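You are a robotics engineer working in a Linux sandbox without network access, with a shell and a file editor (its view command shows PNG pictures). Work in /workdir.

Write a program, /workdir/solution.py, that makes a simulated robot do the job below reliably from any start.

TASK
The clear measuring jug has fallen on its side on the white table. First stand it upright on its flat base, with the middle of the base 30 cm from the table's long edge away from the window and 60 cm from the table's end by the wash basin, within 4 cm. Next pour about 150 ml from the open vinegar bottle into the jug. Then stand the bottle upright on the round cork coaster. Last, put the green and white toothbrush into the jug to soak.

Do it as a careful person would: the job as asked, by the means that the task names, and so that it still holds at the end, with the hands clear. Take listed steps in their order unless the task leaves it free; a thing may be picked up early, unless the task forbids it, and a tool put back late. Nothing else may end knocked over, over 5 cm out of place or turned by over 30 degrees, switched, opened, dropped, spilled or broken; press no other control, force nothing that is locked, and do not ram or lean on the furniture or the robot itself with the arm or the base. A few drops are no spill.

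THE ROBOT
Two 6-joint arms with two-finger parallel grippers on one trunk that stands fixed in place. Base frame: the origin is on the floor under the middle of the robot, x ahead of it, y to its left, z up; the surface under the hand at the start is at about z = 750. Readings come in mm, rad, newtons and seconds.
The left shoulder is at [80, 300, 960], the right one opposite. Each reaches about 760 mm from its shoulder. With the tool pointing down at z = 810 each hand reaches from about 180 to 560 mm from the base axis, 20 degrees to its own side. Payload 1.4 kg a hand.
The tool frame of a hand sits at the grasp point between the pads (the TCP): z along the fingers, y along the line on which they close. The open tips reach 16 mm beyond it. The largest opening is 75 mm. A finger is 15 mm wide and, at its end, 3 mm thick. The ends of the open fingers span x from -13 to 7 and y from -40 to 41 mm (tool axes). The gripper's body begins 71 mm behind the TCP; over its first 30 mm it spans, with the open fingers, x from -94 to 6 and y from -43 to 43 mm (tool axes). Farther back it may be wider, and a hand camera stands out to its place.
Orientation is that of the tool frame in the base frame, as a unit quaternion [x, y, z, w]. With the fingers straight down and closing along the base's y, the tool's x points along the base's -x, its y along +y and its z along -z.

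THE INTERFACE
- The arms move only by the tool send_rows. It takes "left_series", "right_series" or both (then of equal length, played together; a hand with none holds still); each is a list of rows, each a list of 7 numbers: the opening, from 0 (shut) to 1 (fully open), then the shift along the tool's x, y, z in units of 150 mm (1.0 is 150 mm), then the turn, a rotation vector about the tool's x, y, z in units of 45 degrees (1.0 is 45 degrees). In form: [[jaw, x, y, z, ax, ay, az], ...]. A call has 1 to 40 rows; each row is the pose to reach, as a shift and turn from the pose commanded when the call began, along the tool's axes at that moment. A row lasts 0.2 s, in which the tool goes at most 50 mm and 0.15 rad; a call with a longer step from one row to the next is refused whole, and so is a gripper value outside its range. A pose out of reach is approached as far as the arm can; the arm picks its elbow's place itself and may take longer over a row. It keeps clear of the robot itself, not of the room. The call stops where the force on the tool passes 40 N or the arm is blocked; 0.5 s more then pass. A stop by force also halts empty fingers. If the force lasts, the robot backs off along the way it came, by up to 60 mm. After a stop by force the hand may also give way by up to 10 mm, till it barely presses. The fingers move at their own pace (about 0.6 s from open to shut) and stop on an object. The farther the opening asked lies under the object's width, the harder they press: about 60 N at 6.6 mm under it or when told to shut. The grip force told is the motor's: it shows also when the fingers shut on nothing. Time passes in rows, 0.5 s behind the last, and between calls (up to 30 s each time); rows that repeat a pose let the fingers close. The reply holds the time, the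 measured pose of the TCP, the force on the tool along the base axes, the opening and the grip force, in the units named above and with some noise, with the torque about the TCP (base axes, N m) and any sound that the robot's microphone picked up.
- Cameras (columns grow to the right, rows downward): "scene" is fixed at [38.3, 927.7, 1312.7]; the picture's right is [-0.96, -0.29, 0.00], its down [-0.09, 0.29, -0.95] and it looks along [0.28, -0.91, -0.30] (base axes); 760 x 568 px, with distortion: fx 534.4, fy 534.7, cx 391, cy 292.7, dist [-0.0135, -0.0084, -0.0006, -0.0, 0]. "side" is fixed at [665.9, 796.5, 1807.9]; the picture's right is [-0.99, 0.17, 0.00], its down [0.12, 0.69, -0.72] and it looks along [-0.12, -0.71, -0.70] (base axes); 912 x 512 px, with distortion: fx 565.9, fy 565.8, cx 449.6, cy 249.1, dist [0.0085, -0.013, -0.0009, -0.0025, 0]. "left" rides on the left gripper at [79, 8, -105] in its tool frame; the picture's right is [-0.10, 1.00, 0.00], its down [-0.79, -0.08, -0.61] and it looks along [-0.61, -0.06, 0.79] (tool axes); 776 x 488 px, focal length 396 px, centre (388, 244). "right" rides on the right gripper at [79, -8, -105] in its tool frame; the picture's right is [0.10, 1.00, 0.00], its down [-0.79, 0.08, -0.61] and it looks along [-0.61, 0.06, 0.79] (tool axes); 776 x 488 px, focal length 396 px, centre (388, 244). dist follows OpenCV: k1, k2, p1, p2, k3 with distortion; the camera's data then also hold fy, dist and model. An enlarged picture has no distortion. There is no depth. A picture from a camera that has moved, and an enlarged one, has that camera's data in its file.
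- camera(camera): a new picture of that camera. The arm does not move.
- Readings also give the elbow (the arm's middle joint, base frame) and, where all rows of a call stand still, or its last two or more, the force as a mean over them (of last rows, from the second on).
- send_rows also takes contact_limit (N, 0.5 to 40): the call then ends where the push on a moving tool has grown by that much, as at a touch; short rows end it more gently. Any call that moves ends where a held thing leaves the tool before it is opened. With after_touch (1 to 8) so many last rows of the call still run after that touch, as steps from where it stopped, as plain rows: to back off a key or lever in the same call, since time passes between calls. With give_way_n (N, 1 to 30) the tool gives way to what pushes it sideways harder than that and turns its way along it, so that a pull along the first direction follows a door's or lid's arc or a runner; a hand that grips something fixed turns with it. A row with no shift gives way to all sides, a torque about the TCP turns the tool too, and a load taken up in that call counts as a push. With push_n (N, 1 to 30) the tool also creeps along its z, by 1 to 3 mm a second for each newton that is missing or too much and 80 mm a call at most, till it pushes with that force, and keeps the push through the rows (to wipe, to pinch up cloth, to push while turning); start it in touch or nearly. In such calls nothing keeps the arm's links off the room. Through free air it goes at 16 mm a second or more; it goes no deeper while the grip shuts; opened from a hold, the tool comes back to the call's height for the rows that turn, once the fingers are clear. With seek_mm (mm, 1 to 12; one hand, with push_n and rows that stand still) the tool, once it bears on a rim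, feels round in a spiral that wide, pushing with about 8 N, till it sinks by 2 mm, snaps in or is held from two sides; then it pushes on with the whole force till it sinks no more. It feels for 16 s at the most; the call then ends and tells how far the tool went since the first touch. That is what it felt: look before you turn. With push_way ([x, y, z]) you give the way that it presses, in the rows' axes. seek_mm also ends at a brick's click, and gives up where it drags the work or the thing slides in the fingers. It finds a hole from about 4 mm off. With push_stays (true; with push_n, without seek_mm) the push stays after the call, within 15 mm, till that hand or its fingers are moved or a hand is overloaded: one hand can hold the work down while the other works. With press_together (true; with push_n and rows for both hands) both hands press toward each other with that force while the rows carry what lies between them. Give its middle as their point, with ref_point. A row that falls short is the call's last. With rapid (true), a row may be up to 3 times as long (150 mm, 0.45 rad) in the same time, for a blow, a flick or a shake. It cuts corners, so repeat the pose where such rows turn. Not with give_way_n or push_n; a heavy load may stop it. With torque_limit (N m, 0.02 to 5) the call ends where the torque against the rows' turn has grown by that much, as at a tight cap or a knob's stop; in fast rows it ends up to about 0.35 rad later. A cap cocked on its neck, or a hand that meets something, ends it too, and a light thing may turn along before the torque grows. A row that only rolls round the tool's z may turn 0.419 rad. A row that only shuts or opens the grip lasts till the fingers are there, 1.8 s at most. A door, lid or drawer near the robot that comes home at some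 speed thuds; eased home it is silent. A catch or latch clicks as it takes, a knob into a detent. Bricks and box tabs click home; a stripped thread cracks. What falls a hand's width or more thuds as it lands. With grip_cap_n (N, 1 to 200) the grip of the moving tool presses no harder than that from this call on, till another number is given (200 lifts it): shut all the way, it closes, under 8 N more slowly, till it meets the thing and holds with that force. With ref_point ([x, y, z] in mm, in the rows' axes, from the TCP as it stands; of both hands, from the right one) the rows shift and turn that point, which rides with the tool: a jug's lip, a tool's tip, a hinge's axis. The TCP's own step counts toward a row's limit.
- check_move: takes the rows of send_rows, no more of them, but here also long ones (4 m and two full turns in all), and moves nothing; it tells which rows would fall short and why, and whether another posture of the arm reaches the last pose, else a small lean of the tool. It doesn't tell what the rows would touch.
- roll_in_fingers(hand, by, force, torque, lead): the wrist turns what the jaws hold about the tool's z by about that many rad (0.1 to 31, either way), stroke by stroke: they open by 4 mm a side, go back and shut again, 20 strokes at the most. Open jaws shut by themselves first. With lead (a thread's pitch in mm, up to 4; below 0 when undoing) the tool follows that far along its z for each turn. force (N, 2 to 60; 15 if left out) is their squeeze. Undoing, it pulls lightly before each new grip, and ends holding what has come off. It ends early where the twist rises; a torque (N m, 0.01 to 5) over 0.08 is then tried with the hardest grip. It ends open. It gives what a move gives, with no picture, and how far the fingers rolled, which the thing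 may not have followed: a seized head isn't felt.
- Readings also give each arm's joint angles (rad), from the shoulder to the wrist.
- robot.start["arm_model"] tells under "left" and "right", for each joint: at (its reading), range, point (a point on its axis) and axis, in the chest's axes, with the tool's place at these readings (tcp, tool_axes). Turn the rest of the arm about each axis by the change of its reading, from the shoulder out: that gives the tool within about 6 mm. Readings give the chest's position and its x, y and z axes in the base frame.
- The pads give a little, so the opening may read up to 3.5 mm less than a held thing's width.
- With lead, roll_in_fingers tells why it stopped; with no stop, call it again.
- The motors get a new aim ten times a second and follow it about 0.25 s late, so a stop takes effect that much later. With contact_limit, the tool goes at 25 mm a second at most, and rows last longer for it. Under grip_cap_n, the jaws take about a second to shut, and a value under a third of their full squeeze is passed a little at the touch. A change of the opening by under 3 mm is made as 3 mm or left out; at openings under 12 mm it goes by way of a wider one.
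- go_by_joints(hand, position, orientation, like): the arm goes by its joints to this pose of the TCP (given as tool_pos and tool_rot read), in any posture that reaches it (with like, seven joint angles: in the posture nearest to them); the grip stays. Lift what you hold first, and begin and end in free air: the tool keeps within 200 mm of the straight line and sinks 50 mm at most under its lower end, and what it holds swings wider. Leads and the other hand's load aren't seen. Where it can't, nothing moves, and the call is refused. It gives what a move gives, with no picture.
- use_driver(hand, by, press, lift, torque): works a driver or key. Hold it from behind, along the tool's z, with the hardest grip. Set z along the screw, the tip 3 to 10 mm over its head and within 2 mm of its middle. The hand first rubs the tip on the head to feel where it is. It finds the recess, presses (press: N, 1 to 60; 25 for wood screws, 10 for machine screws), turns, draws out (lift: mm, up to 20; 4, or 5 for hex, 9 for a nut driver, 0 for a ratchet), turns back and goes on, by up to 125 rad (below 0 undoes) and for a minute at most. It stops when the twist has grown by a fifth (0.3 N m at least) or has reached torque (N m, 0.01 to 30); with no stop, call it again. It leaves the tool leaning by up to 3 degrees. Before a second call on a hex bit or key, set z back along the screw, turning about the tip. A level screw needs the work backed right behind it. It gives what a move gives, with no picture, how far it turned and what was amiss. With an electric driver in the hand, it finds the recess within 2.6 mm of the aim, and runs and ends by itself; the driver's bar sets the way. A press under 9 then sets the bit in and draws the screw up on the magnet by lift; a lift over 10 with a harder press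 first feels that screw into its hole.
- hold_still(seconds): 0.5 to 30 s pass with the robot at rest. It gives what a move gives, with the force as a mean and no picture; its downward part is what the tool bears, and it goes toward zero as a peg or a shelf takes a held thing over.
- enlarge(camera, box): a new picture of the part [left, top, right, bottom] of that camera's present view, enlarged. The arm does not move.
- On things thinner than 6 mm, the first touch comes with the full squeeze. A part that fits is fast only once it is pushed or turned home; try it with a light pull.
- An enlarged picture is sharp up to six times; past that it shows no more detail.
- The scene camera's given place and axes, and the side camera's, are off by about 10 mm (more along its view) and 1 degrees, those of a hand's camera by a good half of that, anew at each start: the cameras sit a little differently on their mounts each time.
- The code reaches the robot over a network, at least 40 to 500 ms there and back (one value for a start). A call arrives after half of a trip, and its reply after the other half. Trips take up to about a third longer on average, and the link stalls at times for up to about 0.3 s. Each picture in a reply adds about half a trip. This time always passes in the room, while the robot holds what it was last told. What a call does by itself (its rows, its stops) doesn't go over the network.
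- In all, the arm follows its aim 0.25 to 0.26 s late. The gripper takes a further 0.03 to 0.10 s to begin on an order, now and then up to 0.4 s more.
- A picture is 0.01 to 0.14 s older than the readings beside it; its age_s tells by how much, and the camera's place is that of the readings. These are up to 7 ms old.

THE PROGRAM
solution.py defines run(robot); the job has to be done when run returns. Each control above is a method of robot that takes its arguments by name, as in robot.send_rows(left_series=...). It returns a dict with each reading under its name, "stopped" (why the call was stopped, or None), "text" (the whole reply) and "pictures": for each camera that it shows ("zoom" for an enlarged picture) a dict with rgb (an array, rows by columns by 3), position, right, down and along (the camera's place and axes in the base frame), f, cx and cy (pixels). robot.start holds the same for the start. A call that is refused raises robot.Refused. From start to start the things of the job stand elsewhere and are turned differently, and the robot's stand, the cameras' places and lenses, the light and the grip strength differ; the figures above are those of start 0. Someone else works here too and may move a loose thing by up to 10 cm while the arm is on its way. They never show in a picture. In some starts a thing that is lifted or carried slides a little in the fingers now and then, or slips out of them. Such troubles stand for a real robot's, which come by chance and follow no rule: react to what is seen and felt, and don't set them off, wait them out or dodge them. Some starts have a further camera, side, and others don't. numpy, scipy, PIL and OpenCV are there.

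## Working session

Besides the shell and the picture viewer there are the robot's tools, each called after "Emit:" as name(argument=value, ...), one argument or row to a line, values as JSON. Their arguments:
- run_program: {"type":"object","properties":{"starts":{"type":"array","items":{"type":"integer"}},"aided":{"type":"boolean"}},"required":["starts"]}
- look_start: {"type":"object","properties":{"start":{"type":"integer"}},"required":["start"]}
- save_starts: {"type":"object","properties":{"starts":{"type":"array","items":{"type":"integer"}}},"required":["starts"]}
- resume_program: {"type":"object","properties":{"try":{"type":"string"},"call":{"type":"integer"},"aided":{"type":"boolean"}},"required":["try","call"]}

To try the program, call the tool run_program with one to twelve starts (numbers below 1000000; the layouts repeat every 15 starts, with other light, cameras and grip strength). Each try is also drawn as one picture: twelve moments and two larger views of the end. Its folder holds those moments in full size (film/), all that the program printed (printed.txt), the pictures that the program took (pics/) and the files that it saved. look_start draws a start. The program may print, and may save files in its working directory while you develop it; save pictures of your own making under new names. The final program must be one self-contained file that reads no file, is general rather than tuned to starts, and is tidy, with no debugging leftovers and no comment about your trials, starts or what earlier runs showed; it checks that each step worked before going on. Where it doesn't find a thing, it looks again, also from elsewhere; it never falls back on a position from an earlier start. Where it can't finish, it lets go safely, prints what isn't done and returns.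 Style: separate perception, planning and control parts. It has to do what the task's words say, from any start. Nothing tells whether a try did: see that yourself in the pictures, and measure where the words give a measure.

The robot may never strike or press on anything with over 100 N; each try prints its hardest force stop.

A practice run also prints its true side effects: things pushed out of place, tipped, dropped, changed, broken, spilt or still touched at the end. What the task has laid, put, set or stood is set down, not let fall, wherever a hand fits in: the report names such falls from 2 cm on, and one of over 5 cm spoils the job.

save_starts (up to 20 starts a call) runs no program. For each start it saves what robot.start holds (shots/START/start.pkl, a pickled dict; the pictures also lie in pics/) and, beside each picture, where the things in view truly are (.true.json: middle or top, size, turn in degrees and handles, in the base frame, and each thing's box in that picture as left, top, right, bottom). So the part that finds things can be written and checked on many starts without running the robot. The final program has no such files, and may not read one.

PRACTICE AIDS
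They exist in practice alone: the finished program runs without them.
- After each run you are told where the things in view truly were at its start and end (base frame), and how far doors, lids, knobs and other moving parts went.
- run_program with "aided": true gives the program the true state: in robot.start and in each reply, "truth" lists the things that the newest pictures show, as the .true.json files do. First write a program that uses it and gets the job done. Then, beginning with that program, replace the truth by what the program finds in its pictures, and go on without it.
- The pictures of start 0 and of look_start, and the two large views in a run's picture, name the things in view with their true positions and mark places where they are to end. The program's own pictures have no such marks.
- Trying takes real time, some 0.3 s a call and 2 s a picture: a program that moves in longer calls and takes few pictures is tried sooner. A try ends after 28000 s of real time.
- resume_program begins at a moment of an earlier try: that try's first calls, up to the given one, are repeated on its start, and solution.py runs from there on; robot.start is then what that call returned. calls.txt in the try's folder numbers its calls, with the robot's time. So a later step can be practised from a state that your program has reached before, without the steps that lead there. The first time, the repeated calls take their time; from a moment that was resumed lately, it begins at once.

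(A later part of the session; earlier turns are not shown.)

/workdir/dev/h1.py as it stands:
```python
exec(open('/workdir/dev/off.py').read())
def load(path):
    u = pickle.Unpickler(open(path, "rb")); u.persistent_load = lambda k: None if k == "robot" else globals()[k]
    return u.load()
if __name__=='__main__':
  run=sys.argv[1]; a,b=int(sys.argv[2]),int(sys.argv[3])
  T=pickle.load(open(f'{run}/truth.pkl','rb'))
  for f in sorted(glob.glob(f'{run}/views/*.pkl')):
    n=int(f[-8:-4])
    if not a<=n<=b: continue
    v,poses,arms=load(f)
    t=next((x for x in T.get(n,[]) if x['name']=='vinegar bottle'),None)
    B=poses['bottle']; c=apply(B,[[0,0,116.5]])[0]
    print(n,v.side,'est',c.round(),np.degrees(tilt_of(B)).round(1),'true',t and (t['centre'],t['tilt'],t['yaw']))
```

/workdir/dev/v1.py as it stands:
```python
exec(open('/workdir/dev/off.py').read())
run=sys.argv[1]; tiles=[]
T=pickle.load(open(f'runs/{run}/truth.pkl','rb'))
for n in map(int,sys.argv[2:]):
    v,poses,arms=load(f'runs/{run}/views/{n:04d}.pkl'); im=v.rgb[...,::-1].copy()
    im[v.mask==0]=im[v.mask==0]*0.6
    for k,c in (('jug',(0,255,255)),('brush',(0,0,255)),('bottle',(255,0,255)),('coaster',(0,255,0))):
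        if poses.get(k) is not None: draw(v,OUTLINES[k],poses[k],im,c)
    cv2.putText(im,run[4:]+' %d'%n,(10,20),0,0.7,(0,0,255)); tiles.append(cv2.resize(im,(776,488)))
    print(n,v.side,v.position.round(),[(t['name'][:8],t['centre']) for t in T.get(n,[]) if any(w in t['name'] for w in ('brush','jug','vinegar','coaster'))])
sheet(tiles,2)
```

View /workdir/view/a.png

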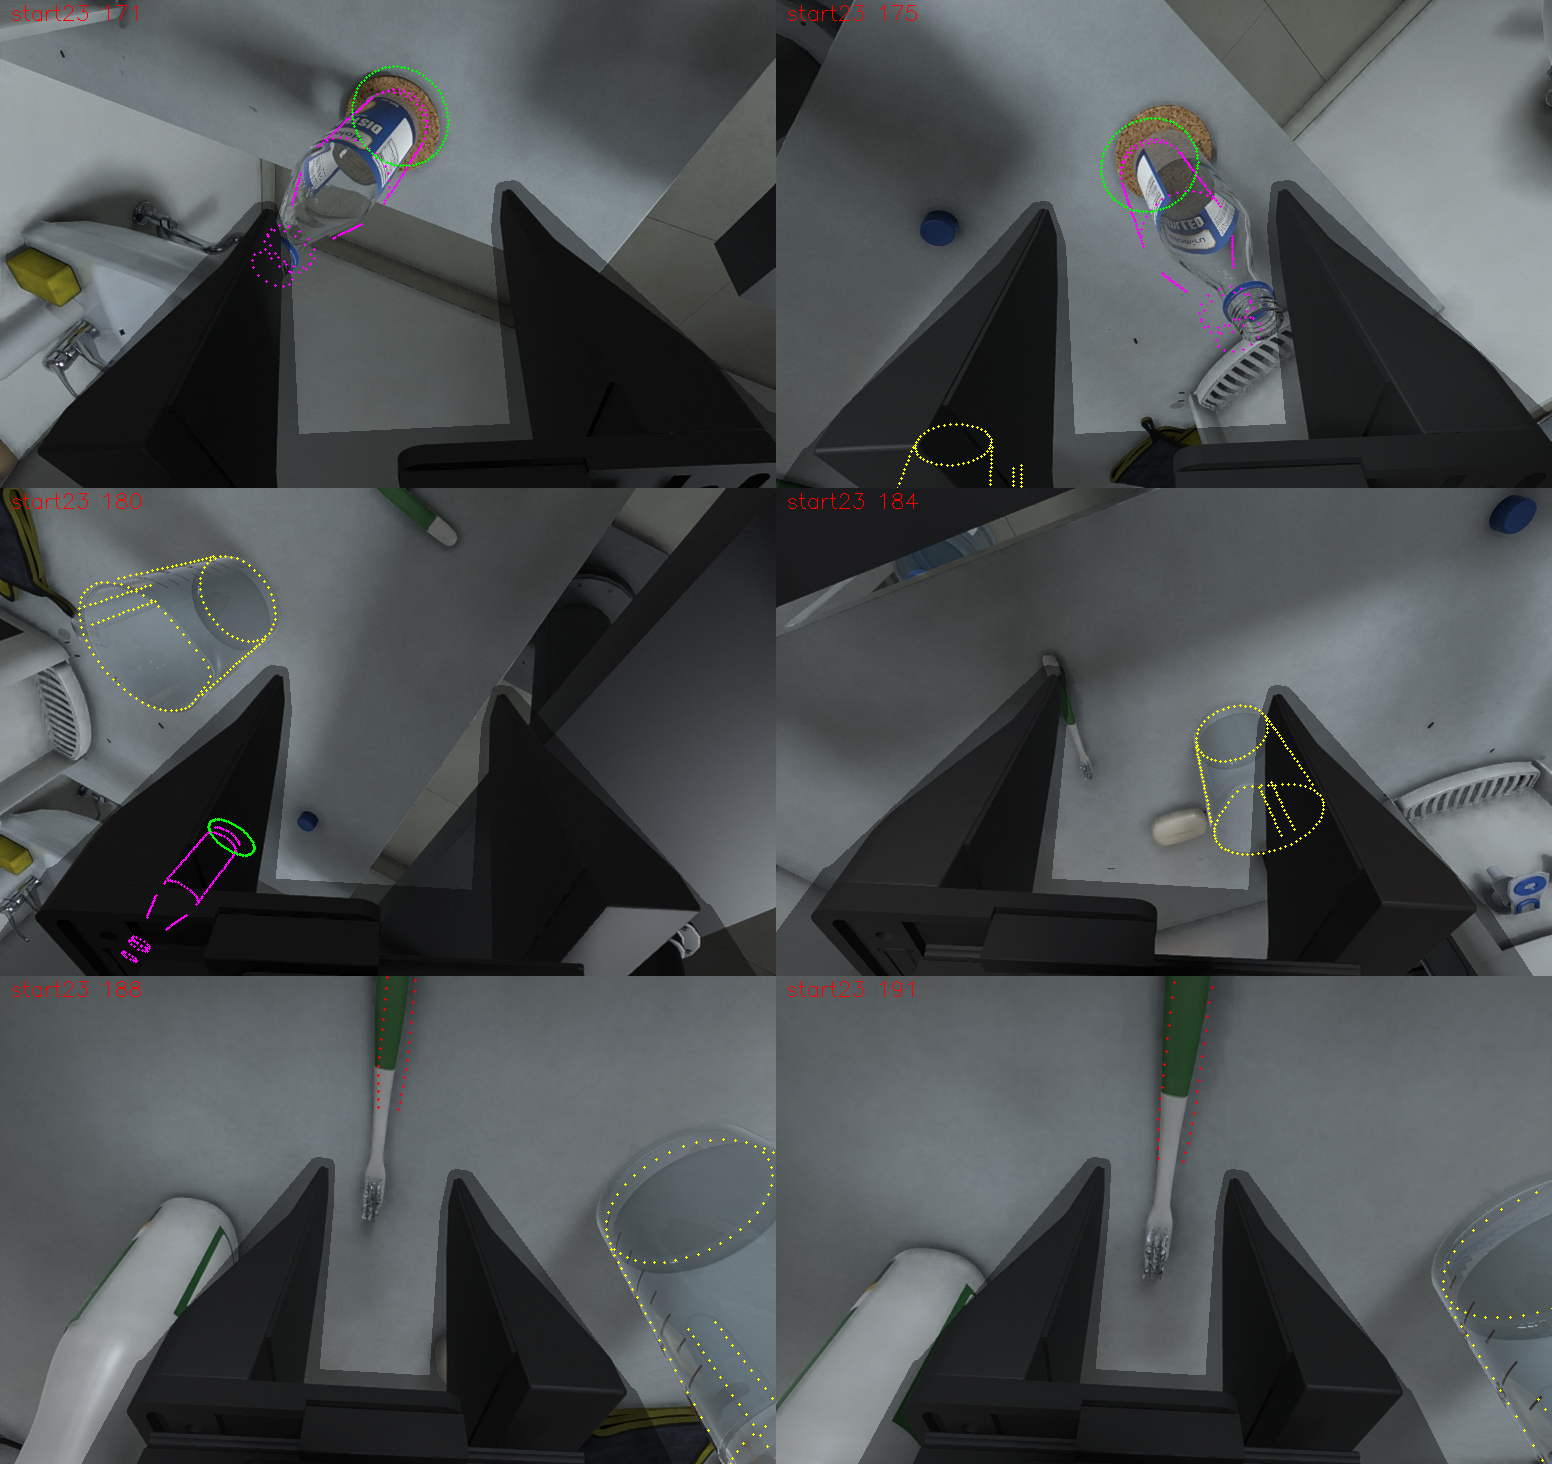

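```bash
cd /workdir && cat src/b_perception.py
```

```text
# ======================================================================================
# Perception: pictures, and where the cameras and hands truly are
# ======================================================================================

FINGERTIP = np.array([5.0, 39.5, 16.0])          # outermost point of an open finger, as its camera sees it


def blur(image, sigma):
    return cv2.GaussianBlur(image, (0, 0), sigma)


def lookup(image, uv):
    """Values of an image at pixels (..., 2); zero outside it."""
    count = uv.size // 2
    flat = np.zeros((-(-count // 4096) * 4096, 2), np.float32)
    flat[:count] = uv.reshape(-1, 2)
    values = cv2.remap(image, flat.reshape(-1, 4096, 2), None, cv2.INTER_LINEAR)
    return values.reshape(len(flat), -1)[:count].reshape(uv.shape[:-1] + image.shape[2:])


class View:
    """A picture of a hand's camera, with the arm's state when it was taken."""
    DERIVED = {}                              # the images made from pictures most lately

    def __init__(self, picture, side, q, opening, load, whole=None):
        self.rgb = picture["rgb"]
        self.f, self.centre = picture["f"], np.array([picture["cx"], picture["cy"]]) - 0.5
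        self.side, self.q, self.opening, self.load = side, q, opening, load
        self.whole = whole                    # the view that this one is an enlarged part of
        self.own_pose = self.expected = None
        self.mask = np.ones(self.rgb.shape[:2], np.uint8)       # not hidden by the robot
        self.bare = np.ones_like(self.mask)                     # not hidden by a known thing
        self.texture = None

    def forget(self):
        self.rgb = self.mask = self.bare = None

    @property
    def pose(self):
        return (self.whole or self).own_pose

    @property
    def position(self):
        return self.pose[:3, 3]

    def as_felt(self, T):
        """A pose seen in this view, moved by the view's own error: where the arm must aim to meet it."""
        view = self.whole or self
        return view.expected @ inverse(view.pose) @ T

    def local(self, points):
        return self.centre + self.f * points[..., :2] / np.maximum(points[..., 2:], 1.0)

    def project(self, points):
        return self.local((np.asarray(points, float) - self.position) @ self.pose[:3, :3])

    def rays(self, uv):
        """Directions through pixels, in the camera's axes."""
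        xy = (np.asarray(uv, float) - self.centre) / self.f
        return np.concatenate([xy, np.ones(xy.shape[:-1] + (1,))], -1)

    def sees(self, points):
        return lookup(self.mask, self.project(points)) > 0

    def hide(self, points, margin, mask=None):
        """Take the outline of points, given in the camera's axes, out of the usable picture."""
        mask, points = self.mask if mask is None else mask, points[points[:, 2] > 15]
        if len(points) >= 3:
            hull = cv2.convexHull(np.clip(self.local(points), -2e4, 2e4).astype(np.int32))
            cv2.fillConvexPoly(mask, hull, 0)
            cv2.polylines(mask, [hull], True, 0, max(1, int(2 * margin * self.f)))

    def derived(self, name, make):
        image = View.DERIVED.pop((self, name), None)
        View.DERIVED[self, name] = image = make() if image is None else image
        if len(View.DERIVED) > 44:
            del View.DERIVED[next(iter(View.DERIVED))]
        return image

    @property
    def grey(self):
        return self.derived("grey", lambda: np.log(self.rgb.astype(np.float32).mean(2) + 4))

    def edges(self, sigma=0.0):
        """Strength and doubled direction of sharp edges, spread over about sigma pixels."""
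        level = int(np.clip(np.round(2 * np.log2(max(sigma, 0.7))), -1, 9))
        if level >= 0:
            return self.derived(("edges", level), lambda: blur(self.edges(), 2 ** (level / 2)))

        def make():
            fine = blur(self.grey, 0.8) - blur(self.grey, 4.0)
            gx, gy = cv2.Sobel(fine, cv2.CV_32F, 1, 0), cv2.Sobel(fine, cv2.CV_32F, 0, 1)
            xx, yy, xy = blur(gx * gx, 1.0), blur(gy * gy, 1.0), blur(gx * gy, 1.0)
            grain = 6 * np.median((xx + yy)[self.mask > 0]) + 1e-4
            return np.dstack([yy - xx, -2 * xy]) * (self.mask / (xx + yy + grain))[..., None]
        return self.derived("edges", make)

    def colour(self, name):
        """How surely each pixel is green, blue or cork, from 0 to 1, with the table taken as white."""
        def make():
            red, green, blue = np.moveaxis(self.tint() - (self.whole or self).white(), -1, 0)
            value = {"green": (green - np.maximum(red, blue) - 0.06) / 0.12,
                     "blue": (blue - np.maximum(red + 0.06, green) - 0.10) / 0.20,
                     "cork": np.minimum(red - blue - 0.33, 2 * (red - green - 0.12)) / 0.15}[name]
            return (np.clip(value, 0, 1) * self.mask).astype(np.float32)
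        return self.derived(name, make)

    def tint(self):
        light = np.log(blur(self.rgb.astype(np.float32), 0.8) + 10)
        return light - light.mean(2, keepdims=True)

    def white(self):
        bright = (self.mask > 0) & (self.grey >= np.median(self.grey[self.mask > 0]))
        return np.median(self.tint()[bright][::7], axis=0)


def hand_outlines(opening):
    """Convex pieces of a hand that its camera can see, in the tool frame."""
    gap = opening / 2
    pieces = [np.array(list(itertools.product((-96, 8), (-gap - 24, gap + 24), (-90, -64))), float)]
    for s in (-1, 1):
        tip = [(x, s * (gap + y), 14) for x in (-9, 7) for y in (0, 4)]
        pieces.append(np.array(tip + [(x, s * (gap + y), -66) for x in (-96, 8) for y in (0, 24)], float))
    return pieces


def find_fingertips(views):
    """Pixels of the two open fingertips, from pictures with differing backgrounds; None if they are unclear."""
    image = blur(np.max([v.grey - np.median(v.grey[:200]) for v in views], axis=0), 1.0)
    rows, columns = image.shape
    level = cv2.threshold(np.clip(image * 80 + 200, 0, 255).astype(np.uint8), 0, 1, cv2.THRESH_OTSU)[0]
    labels = cv2.connectedComponents((image * 80 + 200 < level).astype(np.uint8))[1]
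    tips = []
    for left, right in ((int(0.2 * columns), columns // 2), (columns // 2, int(0.8 * columns))):
        part = labels[:, left:right]
        counts = np.bincount(part[int(0.55 * rows):int(0.8 * rows)].ravel(), minlength=2)
        v, u = np.nonzero(part == 1 + np.argmax(counts[1:]))
        if len(v) < 2000 or not 0.25 * rows < v.min() < 0.6 * rows:
            return None
        tips.append([left + u[v <= v.min() + 3].mean(), v.min()])
    return np.array(tips)


class TableTexture:
    """The faint mottle of the table top in one view, laid out on a grid over the table."""
    STEP, PATCH = 2.0, 44
    ORIGIN = np.array([40.0, -800.0])
    GRID = np.stack(np.meshgrid(np.arange(40, 1040, STEP), np.arange(-800, 900, STEP), [TABLE_Z], indexing="ij"), -1)[:, :, 0]

    def __init__(self, view):
        self.pose = view.pose.copy()
        smooth = blur(view.grey, 2.0)
        steep = np.hypot(cv2.Sobel(smooth, cv2.CV_32F, 1, 0), cv2.Sobel(smooth, cv2.CV_32F, 0, 1)) / 8
        plain = cv2.erode(((steep < 0.009) & (view.mask * view.bare > 0)).astype(np.uint8), np.ones((5, 5)))
        uv = view.project(self.GRID)
        near = np.linalg.norm(self.GRID - view.position, axis=-1) < min(750, 4 * (view.position[2] - TABLE_Z))
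        valid = ((lookup(plain.astype(np.float32), uv) > 0.99) & near).astype(np.float32)
        image = lookup(blur(view.grey, max(0.7, 0.6 * view.f / (view.position[2] - TABLE_Z))), uv)
        for _ in range(2):
            image = (image - blur(image * valid, 4) / (blur(valid, 4) + 1e-6)) * valid
        image = np.clip(blur(image, 0.9) / (blur(valid, 0.9) + 1e-6) * valid / 0.008, -1, 1)
        self.image, self.valid = np.round(127 * image).astype(np.int8), valid.astype(np.uint8)

    def plain_share(self, points):
        """What share of each set of points (..., n, 3) was seen as bare table."""
        cells = np.clip(((points[..., :2] - self.ORIGIN) / self.STEP).round().astype(int), 0, np.array(self.valid.shape) - 1)
        return self.valid[cells[..., 0], cells[..., 1]].mean(-1)

    def match(self, other, reach, most=36):
        """Pairs of table points (n, 2, 3) that show the same spot here and in the other view."""
        size, wide = self.PATCH, int(reach / self.STEP)
        mine, theirs = self.image.astype(np.float32), other.image.astype(np.float32)
        shared = cv2.blur(np.float32(self.valid * other.valid), (size, size), anchor=(0, 0))
        corners = np.argwhere(shared[wide:-wide - size:20, wide:-wide - size:20] > 0.55) * 20 + wide
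        pairs = []
        for i, j in corners[np.unique(np.linspace(0, len(corners) - 1, min(most, len(corners))).astype(int))]:
            here = np.s_[i:i + size, j:j + size]
            score = cv2.matchTemplate(theirs[i - wide:i + size + wide, j - wide:j + size + wide], mine[here], cv2.TM_CCORR)
            a, b = np.unravel_index(score.argmax(), score.shape)
            there = np.s_[i + a - wide:i + a - wide + size, j + b - wide:j + b - wide + size]
            energy = np.sqrt((mine[here] ** 2).sum() * (theirs[there] ** 2).sum())
            if min(a, b) < 1 or max(a, b) >= 2 * wide or score[a, b] < 0.22 * energy:
                continue
            fine = [0.5 * (s[0] - s[2]) / (s[0] - 2 * s[1] + s[2] - 1e-12) for s in (score[a - 1:a + 2, b], score[a, b - 1:b + 2])]
            weight = (self.valid[here] * other.valid[there])[..., None] + 1e-6
            point = (self.GRID[here] * weight).sum((0, 1)) / weight.sum()
            pairs.append([point, point + self.STEP * np.array([a - wide + fine[0], b - wide + fine[1], 0])])
        if len(pairs) < 5:
            return None
        pairs = np.array(pairs)
        model, good = cv2.estimateAffine2D(pairs[:, 0, :2].copy(), pairs[:, 1, :2].copy(), ransacReprojThreshold=2.0)
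        if model is None or good.sum() < max(5, 0.35 * len(pairs)) or np.abs(model[:, :2] - np.eye(2)).max() > 0.15:
            return None
        return pairs[good.ravel() > 0]


def gravity_torques(kinematics, q, load):
    """Rough torques (N m) of the arm's own weight and a load (kg, at the TCP) about its joints."""
    def energy(q):
        points, link, T = kinematics.chain(q)
        hand = T[..., 2, 3] + T[..., 2, :3] @ [-39, 0, -106]
        return points[..., 2] @ [0.5, 1.35, 0.75, 0.4] + 0.7 * hand + load * T[..., 2, 3]
    return np.stack([energy(q - 1e-3 * e) - energy(q + 1e-3 * e) for e in np.eye(6)], -1) * 9.81e-3 / 2e-3


class Calibration:
    """Fits the joints' offsets, sag and play and the cameras' mounts to what the pictures have in common."""
    # per arm: joint offsets (6), sag per N m (6), play (6), mount turn (3) and shift (3), base shift (3)
    MEAN = np.r_[0, 0, 0, 0.03, 0, 0, np.zeros(21)]
    SPREAD = np.r_[0.015, 0.015, 0.015, 0.04, 0.02, 0.02, 1e-6, 0.001, 0.002, 0.01, 0.01, 0.01,
                   1e-6, 0.003, 1e-6, 0.01, 0.01, 0.005, [0.008] * 3, [4.0] * 3, [2.0] * 3]
    VIEW_SPREAD = np.r_[[0.006] * 3, [1.6] * 3]

    def __init__(self, kinematics, mounts):
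        self.kinematics, self.mounts = kinematics, mounts
        self.parameters = {side: self.MEAN.copy() for side in SIDES}
        self.views, self.errors, self.matches, self.fingertips = [], [], {}, {}

    def joint_error(self, side, q, load=0.0, p=None):
        p = self.parameters[side] if p is None else p
        torque = gravity_torques(self.kinematics[side], q, load)
        return p[:6] + p[6:12] * torque + p[12:18] * np.tanh(torque / [1, 0.8, 0.8, 0.08, 0.06, 0.015])

    def tool(self, side, q, load=0.0, p=None):
        """The tool's true pose at these joint readings."""
        p = self.parameters[side] if p is None else p
        return shift(p[24:27]) @ self.kinematics[side].forward(q + self.joint_error(side, q, load, p))

    def readings(self, side, T, load=0.0):
        """The joint readings at which the tool truly has these poses."""
        q = self.kinematics[side].inverse(shift(-self.parameters[side][24:27]) @ T)[0]
        return q - self.joint_error(side, q - self.parameters[side][:6], load)

    def mount(self, side, p=None):
        p = self.parameters[side] if p is None else p
        return self.mounts[side] @ pose(turn(p[18:21]), p[21:24])

    def place(self, view, error=np.zeros(6)):
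        view.expected = self.tool(view.side, view.q, view.load) @ self.mount(view.side)
        view.own_pose = pose(turn(error[:3]) @ view.expected[:3, :3], view.expected[:3, 3] + error[3:])

    def add(self, view):
        self.place(view)
        self.views.append(view)
        self.errors.append(np.zeros(6))
        if len(self.views) > 24:
            self.views[-25].forget()

    def texture(self, i):
        view = self.views[i]
        if view.texture is None or view.rgb is not None and np.abs((view.texture.pose - view.pose) * [400, 400, 400, 1]).max() > 2:
            view.texture = TableTexture(view)
        return view.texture

    def connect(self, i, reach, partners=4):
        """Match one view with those that it overlaps most, of both arms. Returns how many matched."""
        mine = self.texture(i)
        overlap = np.array([(mine.valid[::4, ::4] * v.texture.valid[::4, ::4]).sum(dtype=int) if j != i and v.texture else 0
                            for j, v in enumerate(self.views)])
        order = [j for j in np.argsort(-overlap) if overlap[j] > 250]
        across = [j for j in order if self.views[j].side != self.views[i].side][:1]
        found = 0
        for j in dict.fromkeys(across + order[:2 * partners]):
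            theirs = self.texture(j)
            pairs = mine.match(theirs, reach)
            if pairs is not None:
                self.matches.pop((j, i), None)
                self.matches[i, j] = (apply(inverse(mine.pose), pairs[:, 0]), apply(inverse(theirs.pose), pairs[:, 1]))
                found += 1
            if found >= partners:
                break
        return found

    def register(self, reaches=(60, 30, 8)):
        """Match all views with each other, ever more narrowly, and fit."""
        for reach in reaches:
            self.matches = {}
            for i in range(len(self.views)):
                self.texture(i)
            for i in range(len(self.views)):
                self.connect(i, reach)
            self.solve()

    def solve(self, rounds=6):
        """Gauss-Newton on the arms' parameters and each view's own error, in units of their spreads."""
        size, count = len(self.MEAN), len(self.views)
        for step in range(rounds):
            x = np.concatenate([(self.parameters[s] - self.MEAN) / self.SPREAD for s in SIDES] +
                               [e / self.VIEW_SPREAD for e in self.errors])
            H, g = np.eye(len(x)), x.copy()
            moves = self.pose_derivatives()
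            for (i, j), rays in self.matches.items():
                (a, da), (b, db) = (self.table_points(self.views[k], r) for k, r in zip((i, j), rays))
                noise = 0.8 * np.sqrt(max(1, len(a) / 8))
                weight = 1 / (noise ** 2 * (1 + ((a - b) ** 2).sum(1) / (1.5 + 60 / 4 ** step) ** 2))
                J = np.concatenate([da, -db], -1)
                chain = np.vstack([moves[i], moves[j]])
                used = np.nonzero(chain.any(0))[0]
                chain = chain[:, used]
                H[np.ix_(used, used)] += chain.T @ np.einsum("n,nki,nkj->ij", weight, J, J) @ chain
                g[used] += chain.T @ np.einsum("n,nki,nk->i", weight, J, a - b)
            for side, (view, tips) in self.fingertips.items():
                def miss(p):
                    local = apply(inverse(self.mount(side, p)), FINGERTIP * [[1, -1, 1], [1, 1, 1]])
                    return (view.local(local) - tips).ravel() / 1.5
                p, part = self.parameters[side], np.arange(size) + size * SIDES.index(side)
                J = np.stack([(miss(p + 0.01 * d) - miss(p)) / 0.01 for d in np.diag(self.SPREAD)], -1)
                H[np.ix_(part, part)] += J.T @ J
                g[part] += J.T @ miss(p)
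            x = x - np.linalg.solve(H, g)
            for k, side in enumerate(SIDES):
                self.parameters[side] = self.MEAN + self.SPREAD * x[k * size:(k + 1) * size]
            self.errors = list(x[2 * size:].reshape(count, 6) * self.VIEW_SPREAD)
            for view, error in zip(self.views, self.errors):
                self.place(view, error)

    def pose_derivatives(self):
        """How each view's camera turns and shifts with each unknown: (views, 6, unknowns)."""
        size, count = len(self.MEAN), len(self.views)
        moves = np.zeros((count, 6, 2 * size + 6 * count))
        for i in range(count):
            moves[i, :, 2 * size + 6 * i:2 * size + 6 * i + 6] = np.diag(self.VIEW_SPREAD)
        for k, side in enumerate(SIDES):
            which = [i for i, v in enumerate(self.views) if v.side == side]
            if not which:
                continue
            q, load = (np.array([getattr(self.views[i], name) for i in which]) for name in ("q", "load"))
            steps = self.parameters[side] + np.vstack([np.zeros(size), 0.01 * np.diag(self.SPREAD)])
            now, *changed = [self.tool(side, q, load, p) @ self.mount(side, p) for p in steps]
            for n, T in enumerate(changed):
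                moves[which, :, k * size + n] = np.c_[turn_of(T @ inverse(now)), T[:, :3, 3] - now[:, :3, 3]] / 0.01
        return moves

    @staticmethod
    def table_points(view, rays):
        """Where rays meet the table (n, 2), and how that changes as the camera turns and shifts (n, 2, 6)."""
        d = rays @ view.pose[:3, :3].T
        d = d * (TABLE_Z - view.position[2]) / d[:, 2:]
        onto = np.eye(3)[:2] - d[:, :2, None] / d[:, 2:, None] * UP
        return view.position[:2] + d[:, :2], np.concatenate([np.cross(d[:, None], onto), onto], -1)
```

```bash
cd /workdir && sed -n 1,30p runs/027_start23/log.txt | cut -c1-200; cat dev/e1.py dev/h2.py; python3 dev/v1.py 027_start23 98 101 107 112 115 117
```

```text
  found jug [ 488. -181.  798.] 15 0.51
  found bottle [337. 118. 750.] 15 0.5
  found coaster [452. 451. 750.] 15 0.47
  found sprayer [ 518. -384.  750.] 15 False
== stand_jug: call 56, t 98, cpu 49, mem 399
  plans jug [1.3, -1.0]
  move 1.0 load 0.00
  recheck jug [-0.6  2.3  0. ] 0.63 0.62
  move 1.9 load 0.00
  recheck jug [-0.6 -0.1  0. ] 0.65 0.59
  move 1.2 load 0.00
  hold jug [-2.  2.  5.] [-2. -0. -2.] 0.6  hold jug [-25.   1.  14.] [ -1. -10.  -2.] 0.45 0.41 5.3
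  move 5.0 load 0.12
  hold jug [-1.  1.  2.] [ 0. -1.  1.] 0.49  hold jug [-1.  1.  3.] [ 0. -1.  1.] 0.5 1.34 5.0
  move 1.2 load 0.12
  down [ 0.4 -1.8 -1.4] 0.4
  found jug [499. -46. 750.] 2 0.34
== pour: call 93, t 203, cpu 66, mem 399
  plans bottle [0.89, -1.0]
  move 2.2 load 0.00
  recheck bottle [-0.7  2.3  0.7] 0.61 0.75
  move 1.1 load 0.00
  recheck bottle [-2.   0.5 -4.6] 0.58 0.63
  move 1.6 load 0.00
  hold bottle [ 2.  3. 13.] [0. 4. 1.] 0.7  hold bottle [-4.  5. 19.] [ 1. 10. -1.] 0.49 0.28 63.0
  recheck jug [ 3.3  2.2 -0. ] 0.56 0.96
  recheck jug [1.4 1.1 0. ] 0.58 0.92
  hold bottle [ 8. -4. -6.] [0. 1. 0.] 0.47  hold bottle [26.  0. -1.] [0. 3. 1.] 0.58 0.58 63.0
  gauge 0.58 2.0
71.0:0/33/2.9s 74.0:0/48/2.8s 77.0:0/54/2.9s 79.0:0/49/2.6s 81.0:0/47/2.6s 83.0:0/45/2.7s 85.0:0/45/2.6s 87.0:24/45/2.6s 87.6:47/29/2.5s 88.8:77/29/2.6s 89.9:99/28/2.4s 90.4:117/20/2.5s 90.7:137/14/2.
# estimate against truth for the held bottle, and the coaster's motion
exec(open('/workdir/dev/off.py').read())
for run in sorted(sum([glob.glob(f'/workdir/runs/{a}*') for a in sys.argv[1:]],[])):
  T=pickle.load(open(f'{run}/truth.pkl','rb')); out=[]; off=None
  for f in sorted(glob.glob(f'{run}/views/*.pkl')):
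    n=int(f[-8:-4]); v,poses,arms=load(f); tr={t['name']:t for t in T.get(n,[])}
    if any(a[2]=='bottle' for a in arms.values()) and 'vinegar bottle' in tr:
        t=tr['vinegar bottle']; B=poses['bottle']; j=next(T[k] for k in sorted(T,key=lambda k:abs(k-n)) if any('jug' in x['name'] for x in T[k])); j=true_jug([x for x in j if 'jug' in x['name']][0])
        e=apply(B,[[0,0,116.5]])[0]-t['centre']-(poses['jug']-j)[:3,3]*[1,1,0]; tl=np.degrees(tilt_of(B))
        if v.whole and len(out) and out[-1].startswith('z'): out.pop()
        out.append(f"{'z' if v.whole else ''}{tl:.0f}/{t['tilt']}:{e.round().astype(int).tolist()}".replace(' ',''))
  print(run[18:],*out)
exec(open('/workdir/dev/h1.py').read().split("if __name__")[0])
def draw(v,outline,T,im,col):
    _,px=edge_support(v,outline,T[None],0,14)
    for p in px[0]: cv2.circle(im,(int(round(p[0])),int(round(p[1]))),1,col,-1)
if __name__=='__main__':
  run=sys.argv[1]; tiles=[]
  for n in sys.argv[2:]:
    v,poses,arms=load(f'{run}/views/{int(n):04d}.pkl')
    im=v.rgb[...,::-1].copy(); draw(v,bottle_outline,poses['bottle'],im,(0,0,255)); cv2.putText(im,n,(5,20),0,0.7,(0,0,255)); tiles.append(im)
  sheet(tiles,2)
98 left [309. 308. 827.] [('measurin', [512.0, -49.0, 822.0]), ('vinegar ', [337.0, 113.0, 866.0]), ('coaster', [455.0, 444.0, 753.0]), ('old toot', [397.0, -234.0, 758.0])]
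101 left [317. 280. 819.] [('measurin', [512.0, -49.0, 822.0]), ('vinegar ', [337.0, 113.0, 866.0]), ('coaster', [455.0, 444.0, 753.0]), ('old toot', [397.0, -234.0, 758.0])]
107 left [323. 228. 967.] [('measurin', [512.0, -49.0, 822.0]), ('vinegar ', [334.0, 119.0, 1004.0]), ('coaster', [455.0, 444.0, 753.0]), ('old toot', [397.0, -234.0, 758.0])]
112 right [ 253. -196.  899.] [('measurin', [512.0, -49.0, 822.0]), ('vinegar ', [566.0, 66.0, 1006.0]), ('coaster', [455.0, 444.0, 753.0]), ('old toot', [397.0, -234.0, 758.0])]
115 right [ 253. -196.  899.] [('measurin', [512.0, -49.0, 822.0]), ('vinegar ', [568.0, 71.0, 903.0]), ('coaster', [455.0, 444.0, 753.0]), ('old toot', [397.0, -234.0, 758.0])]
117 right [ 253. -196.  899.] [('measurin', [512.0, -49.0, 822.0]), ('vinegar ', [583.0, 77.0, 902.0]), ('coaster', [455.0, 444.0, 753.0]), ('old toot', [397.0, -234.0, 758.0])]
```

View /workdir/view/a.png

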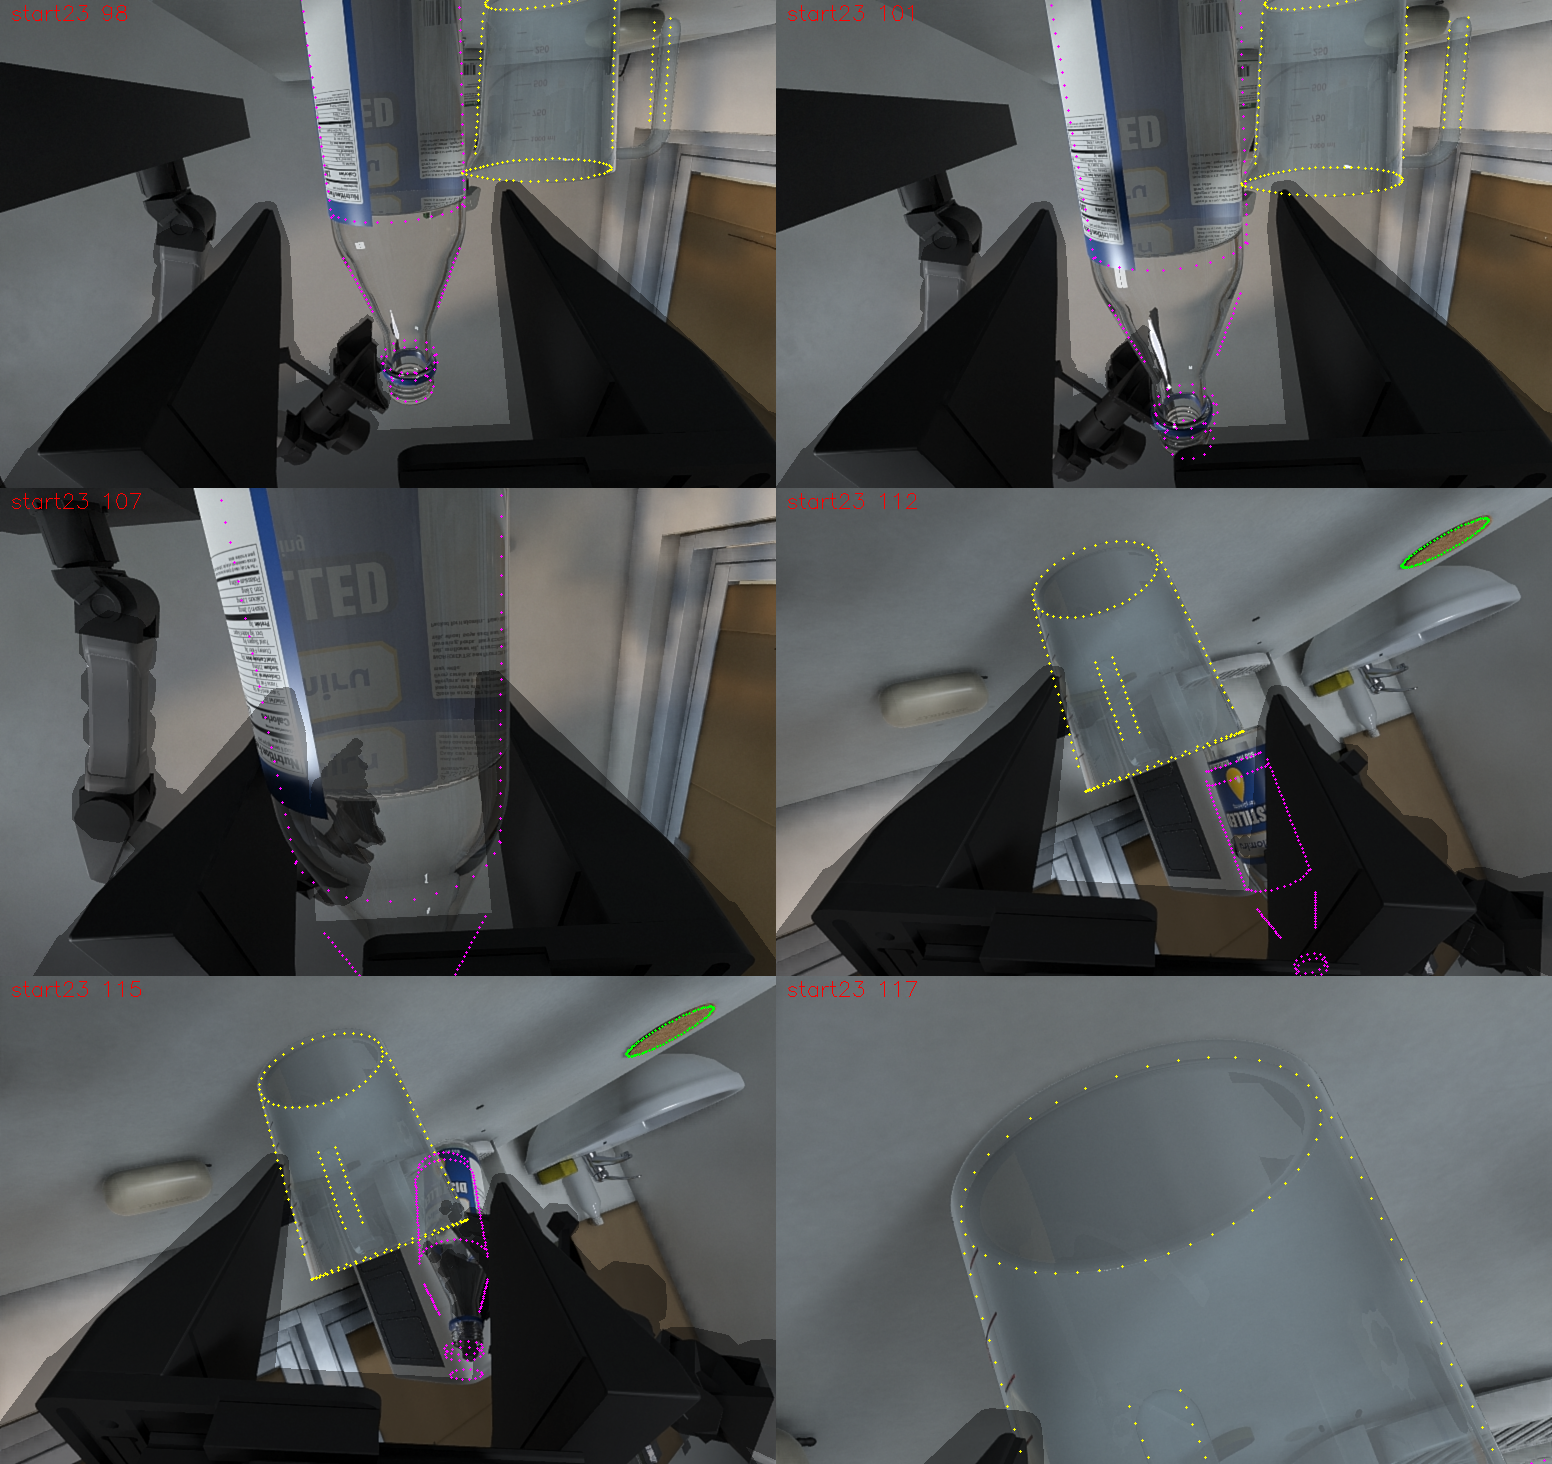

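```bash
cd /workdir && grep -h "hold" runs/02[567]*/log.txt | sed 's/\. */ /g; s/  */ /g' | head -0; for r in runs/02[567]*; do grep -H "hold" $r/log.txt | sed 's/runs.//; s/.log.txt://; s/ hold//g; s/\. / /g; s/\.\]/]/g; s/  */ /g'; done | awk '{print}' | sort -k2,2 -s | cut -c1-130
```

```text
026_start16 bottle [-3 5 15] [1 1 0] 0.58 bottle [-20 4 19] [0 2 2] 0.65 0.37 64.2
026_start16 bottle [ 2 -0 -6] [ 1 -0 -2] 0.5 bottle [-33 0 11] [-0 5 -1] 0.31 0.42 64.2
026_start16 bottle [-1 1 -1] [ 1 -1 -0] 0.6 bottle [-1 1 -1] [ 1 -1 -0] 0.61 1.02 64.2
026_start18 bottle [-0 0 2] [1 2 0] 0.57 bottle [-1 2 3] [0 2 1] 0.56 0.71 63.6
026_start18 bottle [ 2 -2 -8] [ 0 -1 1] 0.41 bottle [ 0 -4 -9] [-0 -3 0] 0.42 0.62 63.6
026_start18 bottle [3 1 5] [-1 -1 -0] 0.5 bottle [2 2 6] [-1 0 -1] 0.49 1.52 63.6
026_start19 bottle [-0 -3 4] [ 0 2 -0] 0.77 bottle [14 0 0] [0 2 0] 0.85 0.24 62.4
026_start19 bottle [ 11 -4 -10] [-0 -0 1] 0.54 bottle [17 0 -9] [-0 -1 1] 0.58 0.49 62.4
026_start19 bottle [11 1 -5] [0 3 1] 0.69 bottle [13 1 -9] [-0 -2 1] 0.77 0.72 62.1
026_start20 bottle [ 3 -1 2] [-0 3 -1] 0.65 bottle [14 -1 2] [ 1 -2 -2] 0.68 0.28 64.4
026_start20 bottle [-3 2 -5] [ 0 -2 -0] 0.63 bottle [-5 0 -2] [-0 -6 -1] 0.6 0.65 64.4
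026_start20 bottle [-4 -4 2] [-0 -1 0] 0.64 bottle [-5 -3 2] [ 0 -1 -1] 0.62 0.84 63.7
026_start21 bottle [-1 -1 4] [-0 4 -0] 0.74 bottle [-6 2 9] [-0 5 -1] 0.72 0.71 65.3
026_start21 bottle [ 0 -1 -6] [-0 -3 0] 0.46 bottle [ 1 -1 -6] [ 0 -3 0] 0.46 0.49 65.3
026_start21 bottle [ 3 -0 -3] [ 1 -4 1] 0.47 bottle [ 3 -1 -4] [ 1 -4 1] 0.48 1.52 65.3
027_start22 bottle [-3 0 -1] [-0 -0 0] 0.83 bottle [-6 1 4] [ 0 6 -0] 0.85 0.22 63.2
027_start22 bottle [-2 0 1] [ 0 2 -0] 0.55 bottle [-2 0 1] [ 0 2 -0] 0.55 0.78 63.2
027_start22 bottle [-2 -0 1] [-1 -0 2] 0.58 bottle [-2 0 1] [-1 -0 1] 0.56 0.8 62.7
027_start23 bottle [ 2 3 13] [0 4 1] 0.7 bottle [-4 5 19] [ 1 10 -1] 0.49 0.28 63.0
027_start23 bottle [ 8 -4 -6] [0 1 0] 0.47 bottle [26 0 -1] [0 3 1] 0.58 0.58 63.0
027_start23 bottle [ 3 -2 8] [ 0 -4 1] 0.47 bottle [16 -1 13] [-0 -4 0] 0.56 1.05 63.0
027_start24 bottle [ 2 6 11] [1 2 1] 0.64 bottle [-15 4 21] [ 0 -4 0] 0.74 0.38 63.7
027_start24 bottle [-1 -3 -2] [ 1 0 -1] 0.47 bottle [-1 -3 -2] [-0 0 -1] 0.46 0.47 63.7
027_start24 bottle [2 0 4] [ 1 3 -0] 0.54 bottle [1 0 6] [ 1 6 -0] 0.55 0.62 63.7
027_start26 bottle [-1 0 8] [0 1 0] 0.59 bottle [-27 -3 21] [ 1 -3 -2] 0.54 0.32 64.5
027_start26 bottle [ 2 -2 -3] [ 0 0 -1] 0.62 bottle [ 2 -2 -3] [ 0 0 -1] 0.62 0.31 64.5
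027_start26 bottle [ 2 1 -1] [-0 -2 -0] 0.62 bottle [ 2 1 -1] [-0 -2 -0] 0.63 1.02 64.0
027_start27 bottle [1 0 1] [ 0 5 -1] 0.68 bottle [-20 5 17] [-0 0 1] 0.65 0.28 64.4
027_start27 bottle [ 3 0 -1] [-0 0 1] 0.64 bottle [ 3 1 -1] [0 0 1] 0.64 0.54 64.4
027_start27 bottle [1 1 9] [-0 -0 0] 0.54 bottle [ 0 1 10] [ 0 -0 0] 0.54 0.95 64.2
026_start16 brush [ 2 -0 1] [-0 2 0] 0.81 brush [-7 1 23] [-1 39 -2] 0.77 0.33 12.0
026_start16 brush [ 2 -0 0] [ 0 -1 -1] 0.55 brush [ 5 -0 2] [ 0 -0 -1] 0.51 1.25 12.0
026_start18 brush [ 3 1 -0] [0 1 0] 0.79 brush [ 5 0 -5] [0 3 0] 0.81 0.4 13.1
026_start18 brush [ 1 -0 -3] [ 0 2 -0] 0.71 brush [ 1 -0 -4] [ 0 2 -0] 0.72 1.22 13.1
026_start19 brush [-1 1 4] [-0 -3 -0] 0.94 brush [9 1 8] [ -0 -20 0] 0.89 0.4 12.7
026_start19 brush [-0 1 3] [-0 -2 0] 0.71 brush [0 2 3] [ 0 -3 -0] 0.72 1.33 12.7
026_start20 brush [1 1 3] [ 0 1 -0] 0.94 brush [-4 0 21] [ 0 34 -1] 0.8 0.35 12.0
026_start20 brush [ 1 0 -1] [ 0 -8 -0] 0.63 brush [ 6 0 -9] [ 0 -14 -0] 0.7 1.27 12.0
026_start21 brush [-2 -0 -2] [ 0 1 -1] 0.83 brush [-5 -0 20] [-0 41 -1] 0.74 0.33 11.7
026_start21 brush [-2 -1 -5] [ 0 -0 -0] 0.66 brush [ 5 -0 -5] [-0 -0 -0] 0.65 1.22 11.7
027_start22 brush [-2 0 -1] [ 0 -1 0] 0.59 brush [-15 2 9] [ 0 17 0] 0.6 0.38 12.5
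027_start22 brush [ 2 1 -3] [-0 1 -0] 0.68 brush [ -3 -2 -10] [-1 4 -1] 0.7 1.25 12.5
027_start23 brush [ 1 -1 3] [0 1 1] 0.62 brush [-4 2 29] [-1 25 -1] 0.79 0.33 7.6
027_start23 brush [-5 -0 -2] [-1 2 -0] 0.53 brush [-28 0 -5] [ 0 0 -1] 0.66 1.22 7.6
027_start24 brush [-0 0 -2] [0 2 1] 0.88 brush [-4 0 19] [-0 38 -1] 0.77 0.3 11.9
027_start24 brush [-2 1 0] [ 0 0 -1] 0.54 brush [-13 0 0] [-0 0 0] 0.55 1.28 11.9
027_start26 brush [-5 1 -4] [1 3 1] 0.76 brush [-13 3 -1] [ 1 18 1] 0.84 0.38 12.2
027_start26 brush [-0 -1 -2] [-0 -0 -0] 0.71 brush [ 3 0 -7] [ 0 -0 0] 0.76 1.35 12.2
027_start27 brush [2 2 2] [-0 2 -1] 0.84 brush [-6 1 19] [-0 37 -1] 0.84 0.35 12.0
027_start27 brush [-1 0 -3] [0 0 0] 0.66 brush [-5 -0 -5] [ 0 -0 0] 0.67 1.23 12.0
026_start16 jug [-1 2 2] [2 0 0] 0.28 jug [-18 3 7] [ 0 -8 -2] 0.31 0.48 5.4
026_start16 jug [-5 2 -2] [ 2 -0 1] 0.43 jug [-6 2 -4] [ 1 -1 2] 0.45 1.43 5.4
026_start18 jug [-1 1 1] [ 1 1 -1] 0.46 jug [-10 1 11] [ 0 2 -1] 0.46 0.39 5.1
026_start18 jug [-3 2 -4] [ 2 2 -0] 0.43 jug [-3 1 -4] [ 2 1 -0] 0.43 1.27 5.1
026_start19 jug [-1 1 1] [-1 -1 -3] 0.77 jug [-8 -4 23] [1 8 2] 0.66 0.45 4.9
026_start19 jug [ 0 2 -2] [-0 -1 -1] 0.47 jug [-0 2 -2] [-1 -1 -1] 0.47 1.38 4.9
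026_start20 jug [-1 -2 7] [-2 5 1] 0.47 jug [-8 -2 19] [-1 6 0] 0.46 0.48 4.6
026_start20 jug [-3 0 1] [ 0 -2 -1] 0.29 jug [10 0 18] [-0 -2 -0] 0.48 1.41 3.0
026_start21 jug [-4 0 7] [ 2 0 -1] 0.46 jug [-11 -1 14] [ 1 1 -2] 0.45 0.51 4.9
026_start21 jug [ 1 4 -1] [ 2 -0 1] 0.45 jug [ 2 3 -2] [ 2 -1 1] 0.46 1.39 4.9
027_start22 jug [ 1 2 -1] [-1 -1 -1] 0.42 jug [ 1 3 -1] [-0 -0 -1] 0.4 0.53 5.2
027_start22 jug [ 2 -0 0] [-0 0 -0] 0.48 jug [ 2 -0 0] [-0 0 -0] 0.48 1.48 5.2
027_start23 jug [-2 2 5] [-2 -0 -2] 0.6 jug [-25 1 14] [ -1 -10 -2] 0.45 0.41 5.3
027_start23 jug [-1 1 2] [ 0 -1 1] 0.49 jug [-1 1 3] [ 0 -1 1] 0.5 1.34 5.0
027_start24 jug [-0 -4 3] [ 0 -1 -0] 0.55 jug [-24 2 14] [ -1 -10 -4] 0.43 0.42 5.6
027_start24 jug [0 2 1] [ 1 -2 1] 0.47 jug [0 2 1] [ 1 -2 1] 0.48 1.36 5.6
027_start26 jug [-2 -2 3] [-1 4 -2] 0.59 jug [-8 -1 11] [ 0 4 -0] 0.57 0.43 5.0
027_start26 jug [-5 -0 -2] [ 2 -0 -1] 0.51 jug [-6 -0 -2] [ 2 0 -1] 0.51 1.37 5.0
027_start27 jug [-0 1 -1] [ 3 -0 -0] 0.45 jug [-10 -0 9] [2 0 0] 0.39 0.4 5.3
027_start27 jug [-5 1 1] [2 0 0] 0.53 jug [-4 1 2] [2 0 0] 0.53 1.36 5.3
026_start16The jugs about 154 ml.
026_start18The jugs about 152 ml.
026_start19The jugs about 160 ml.
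026_start20The jugs about 157 ml.
026_start21The jugs about 162 ml.
027_start22The jugs about 147 ml.
027_start23The jugs about 147 ml.
027_start24The jugs about 141 ml.
027_start26The jugs about 157 ml.
027_start27The jugs about 151 ml.grep: runs/025_start0/log.txt: No such file or directory
grep: runs/025_start10/log.txt: No such file or directory
grep: runs/025_start14/log.txt: No such file or directory
grep: runs/025_start2/log.txt: No such file or directory
```

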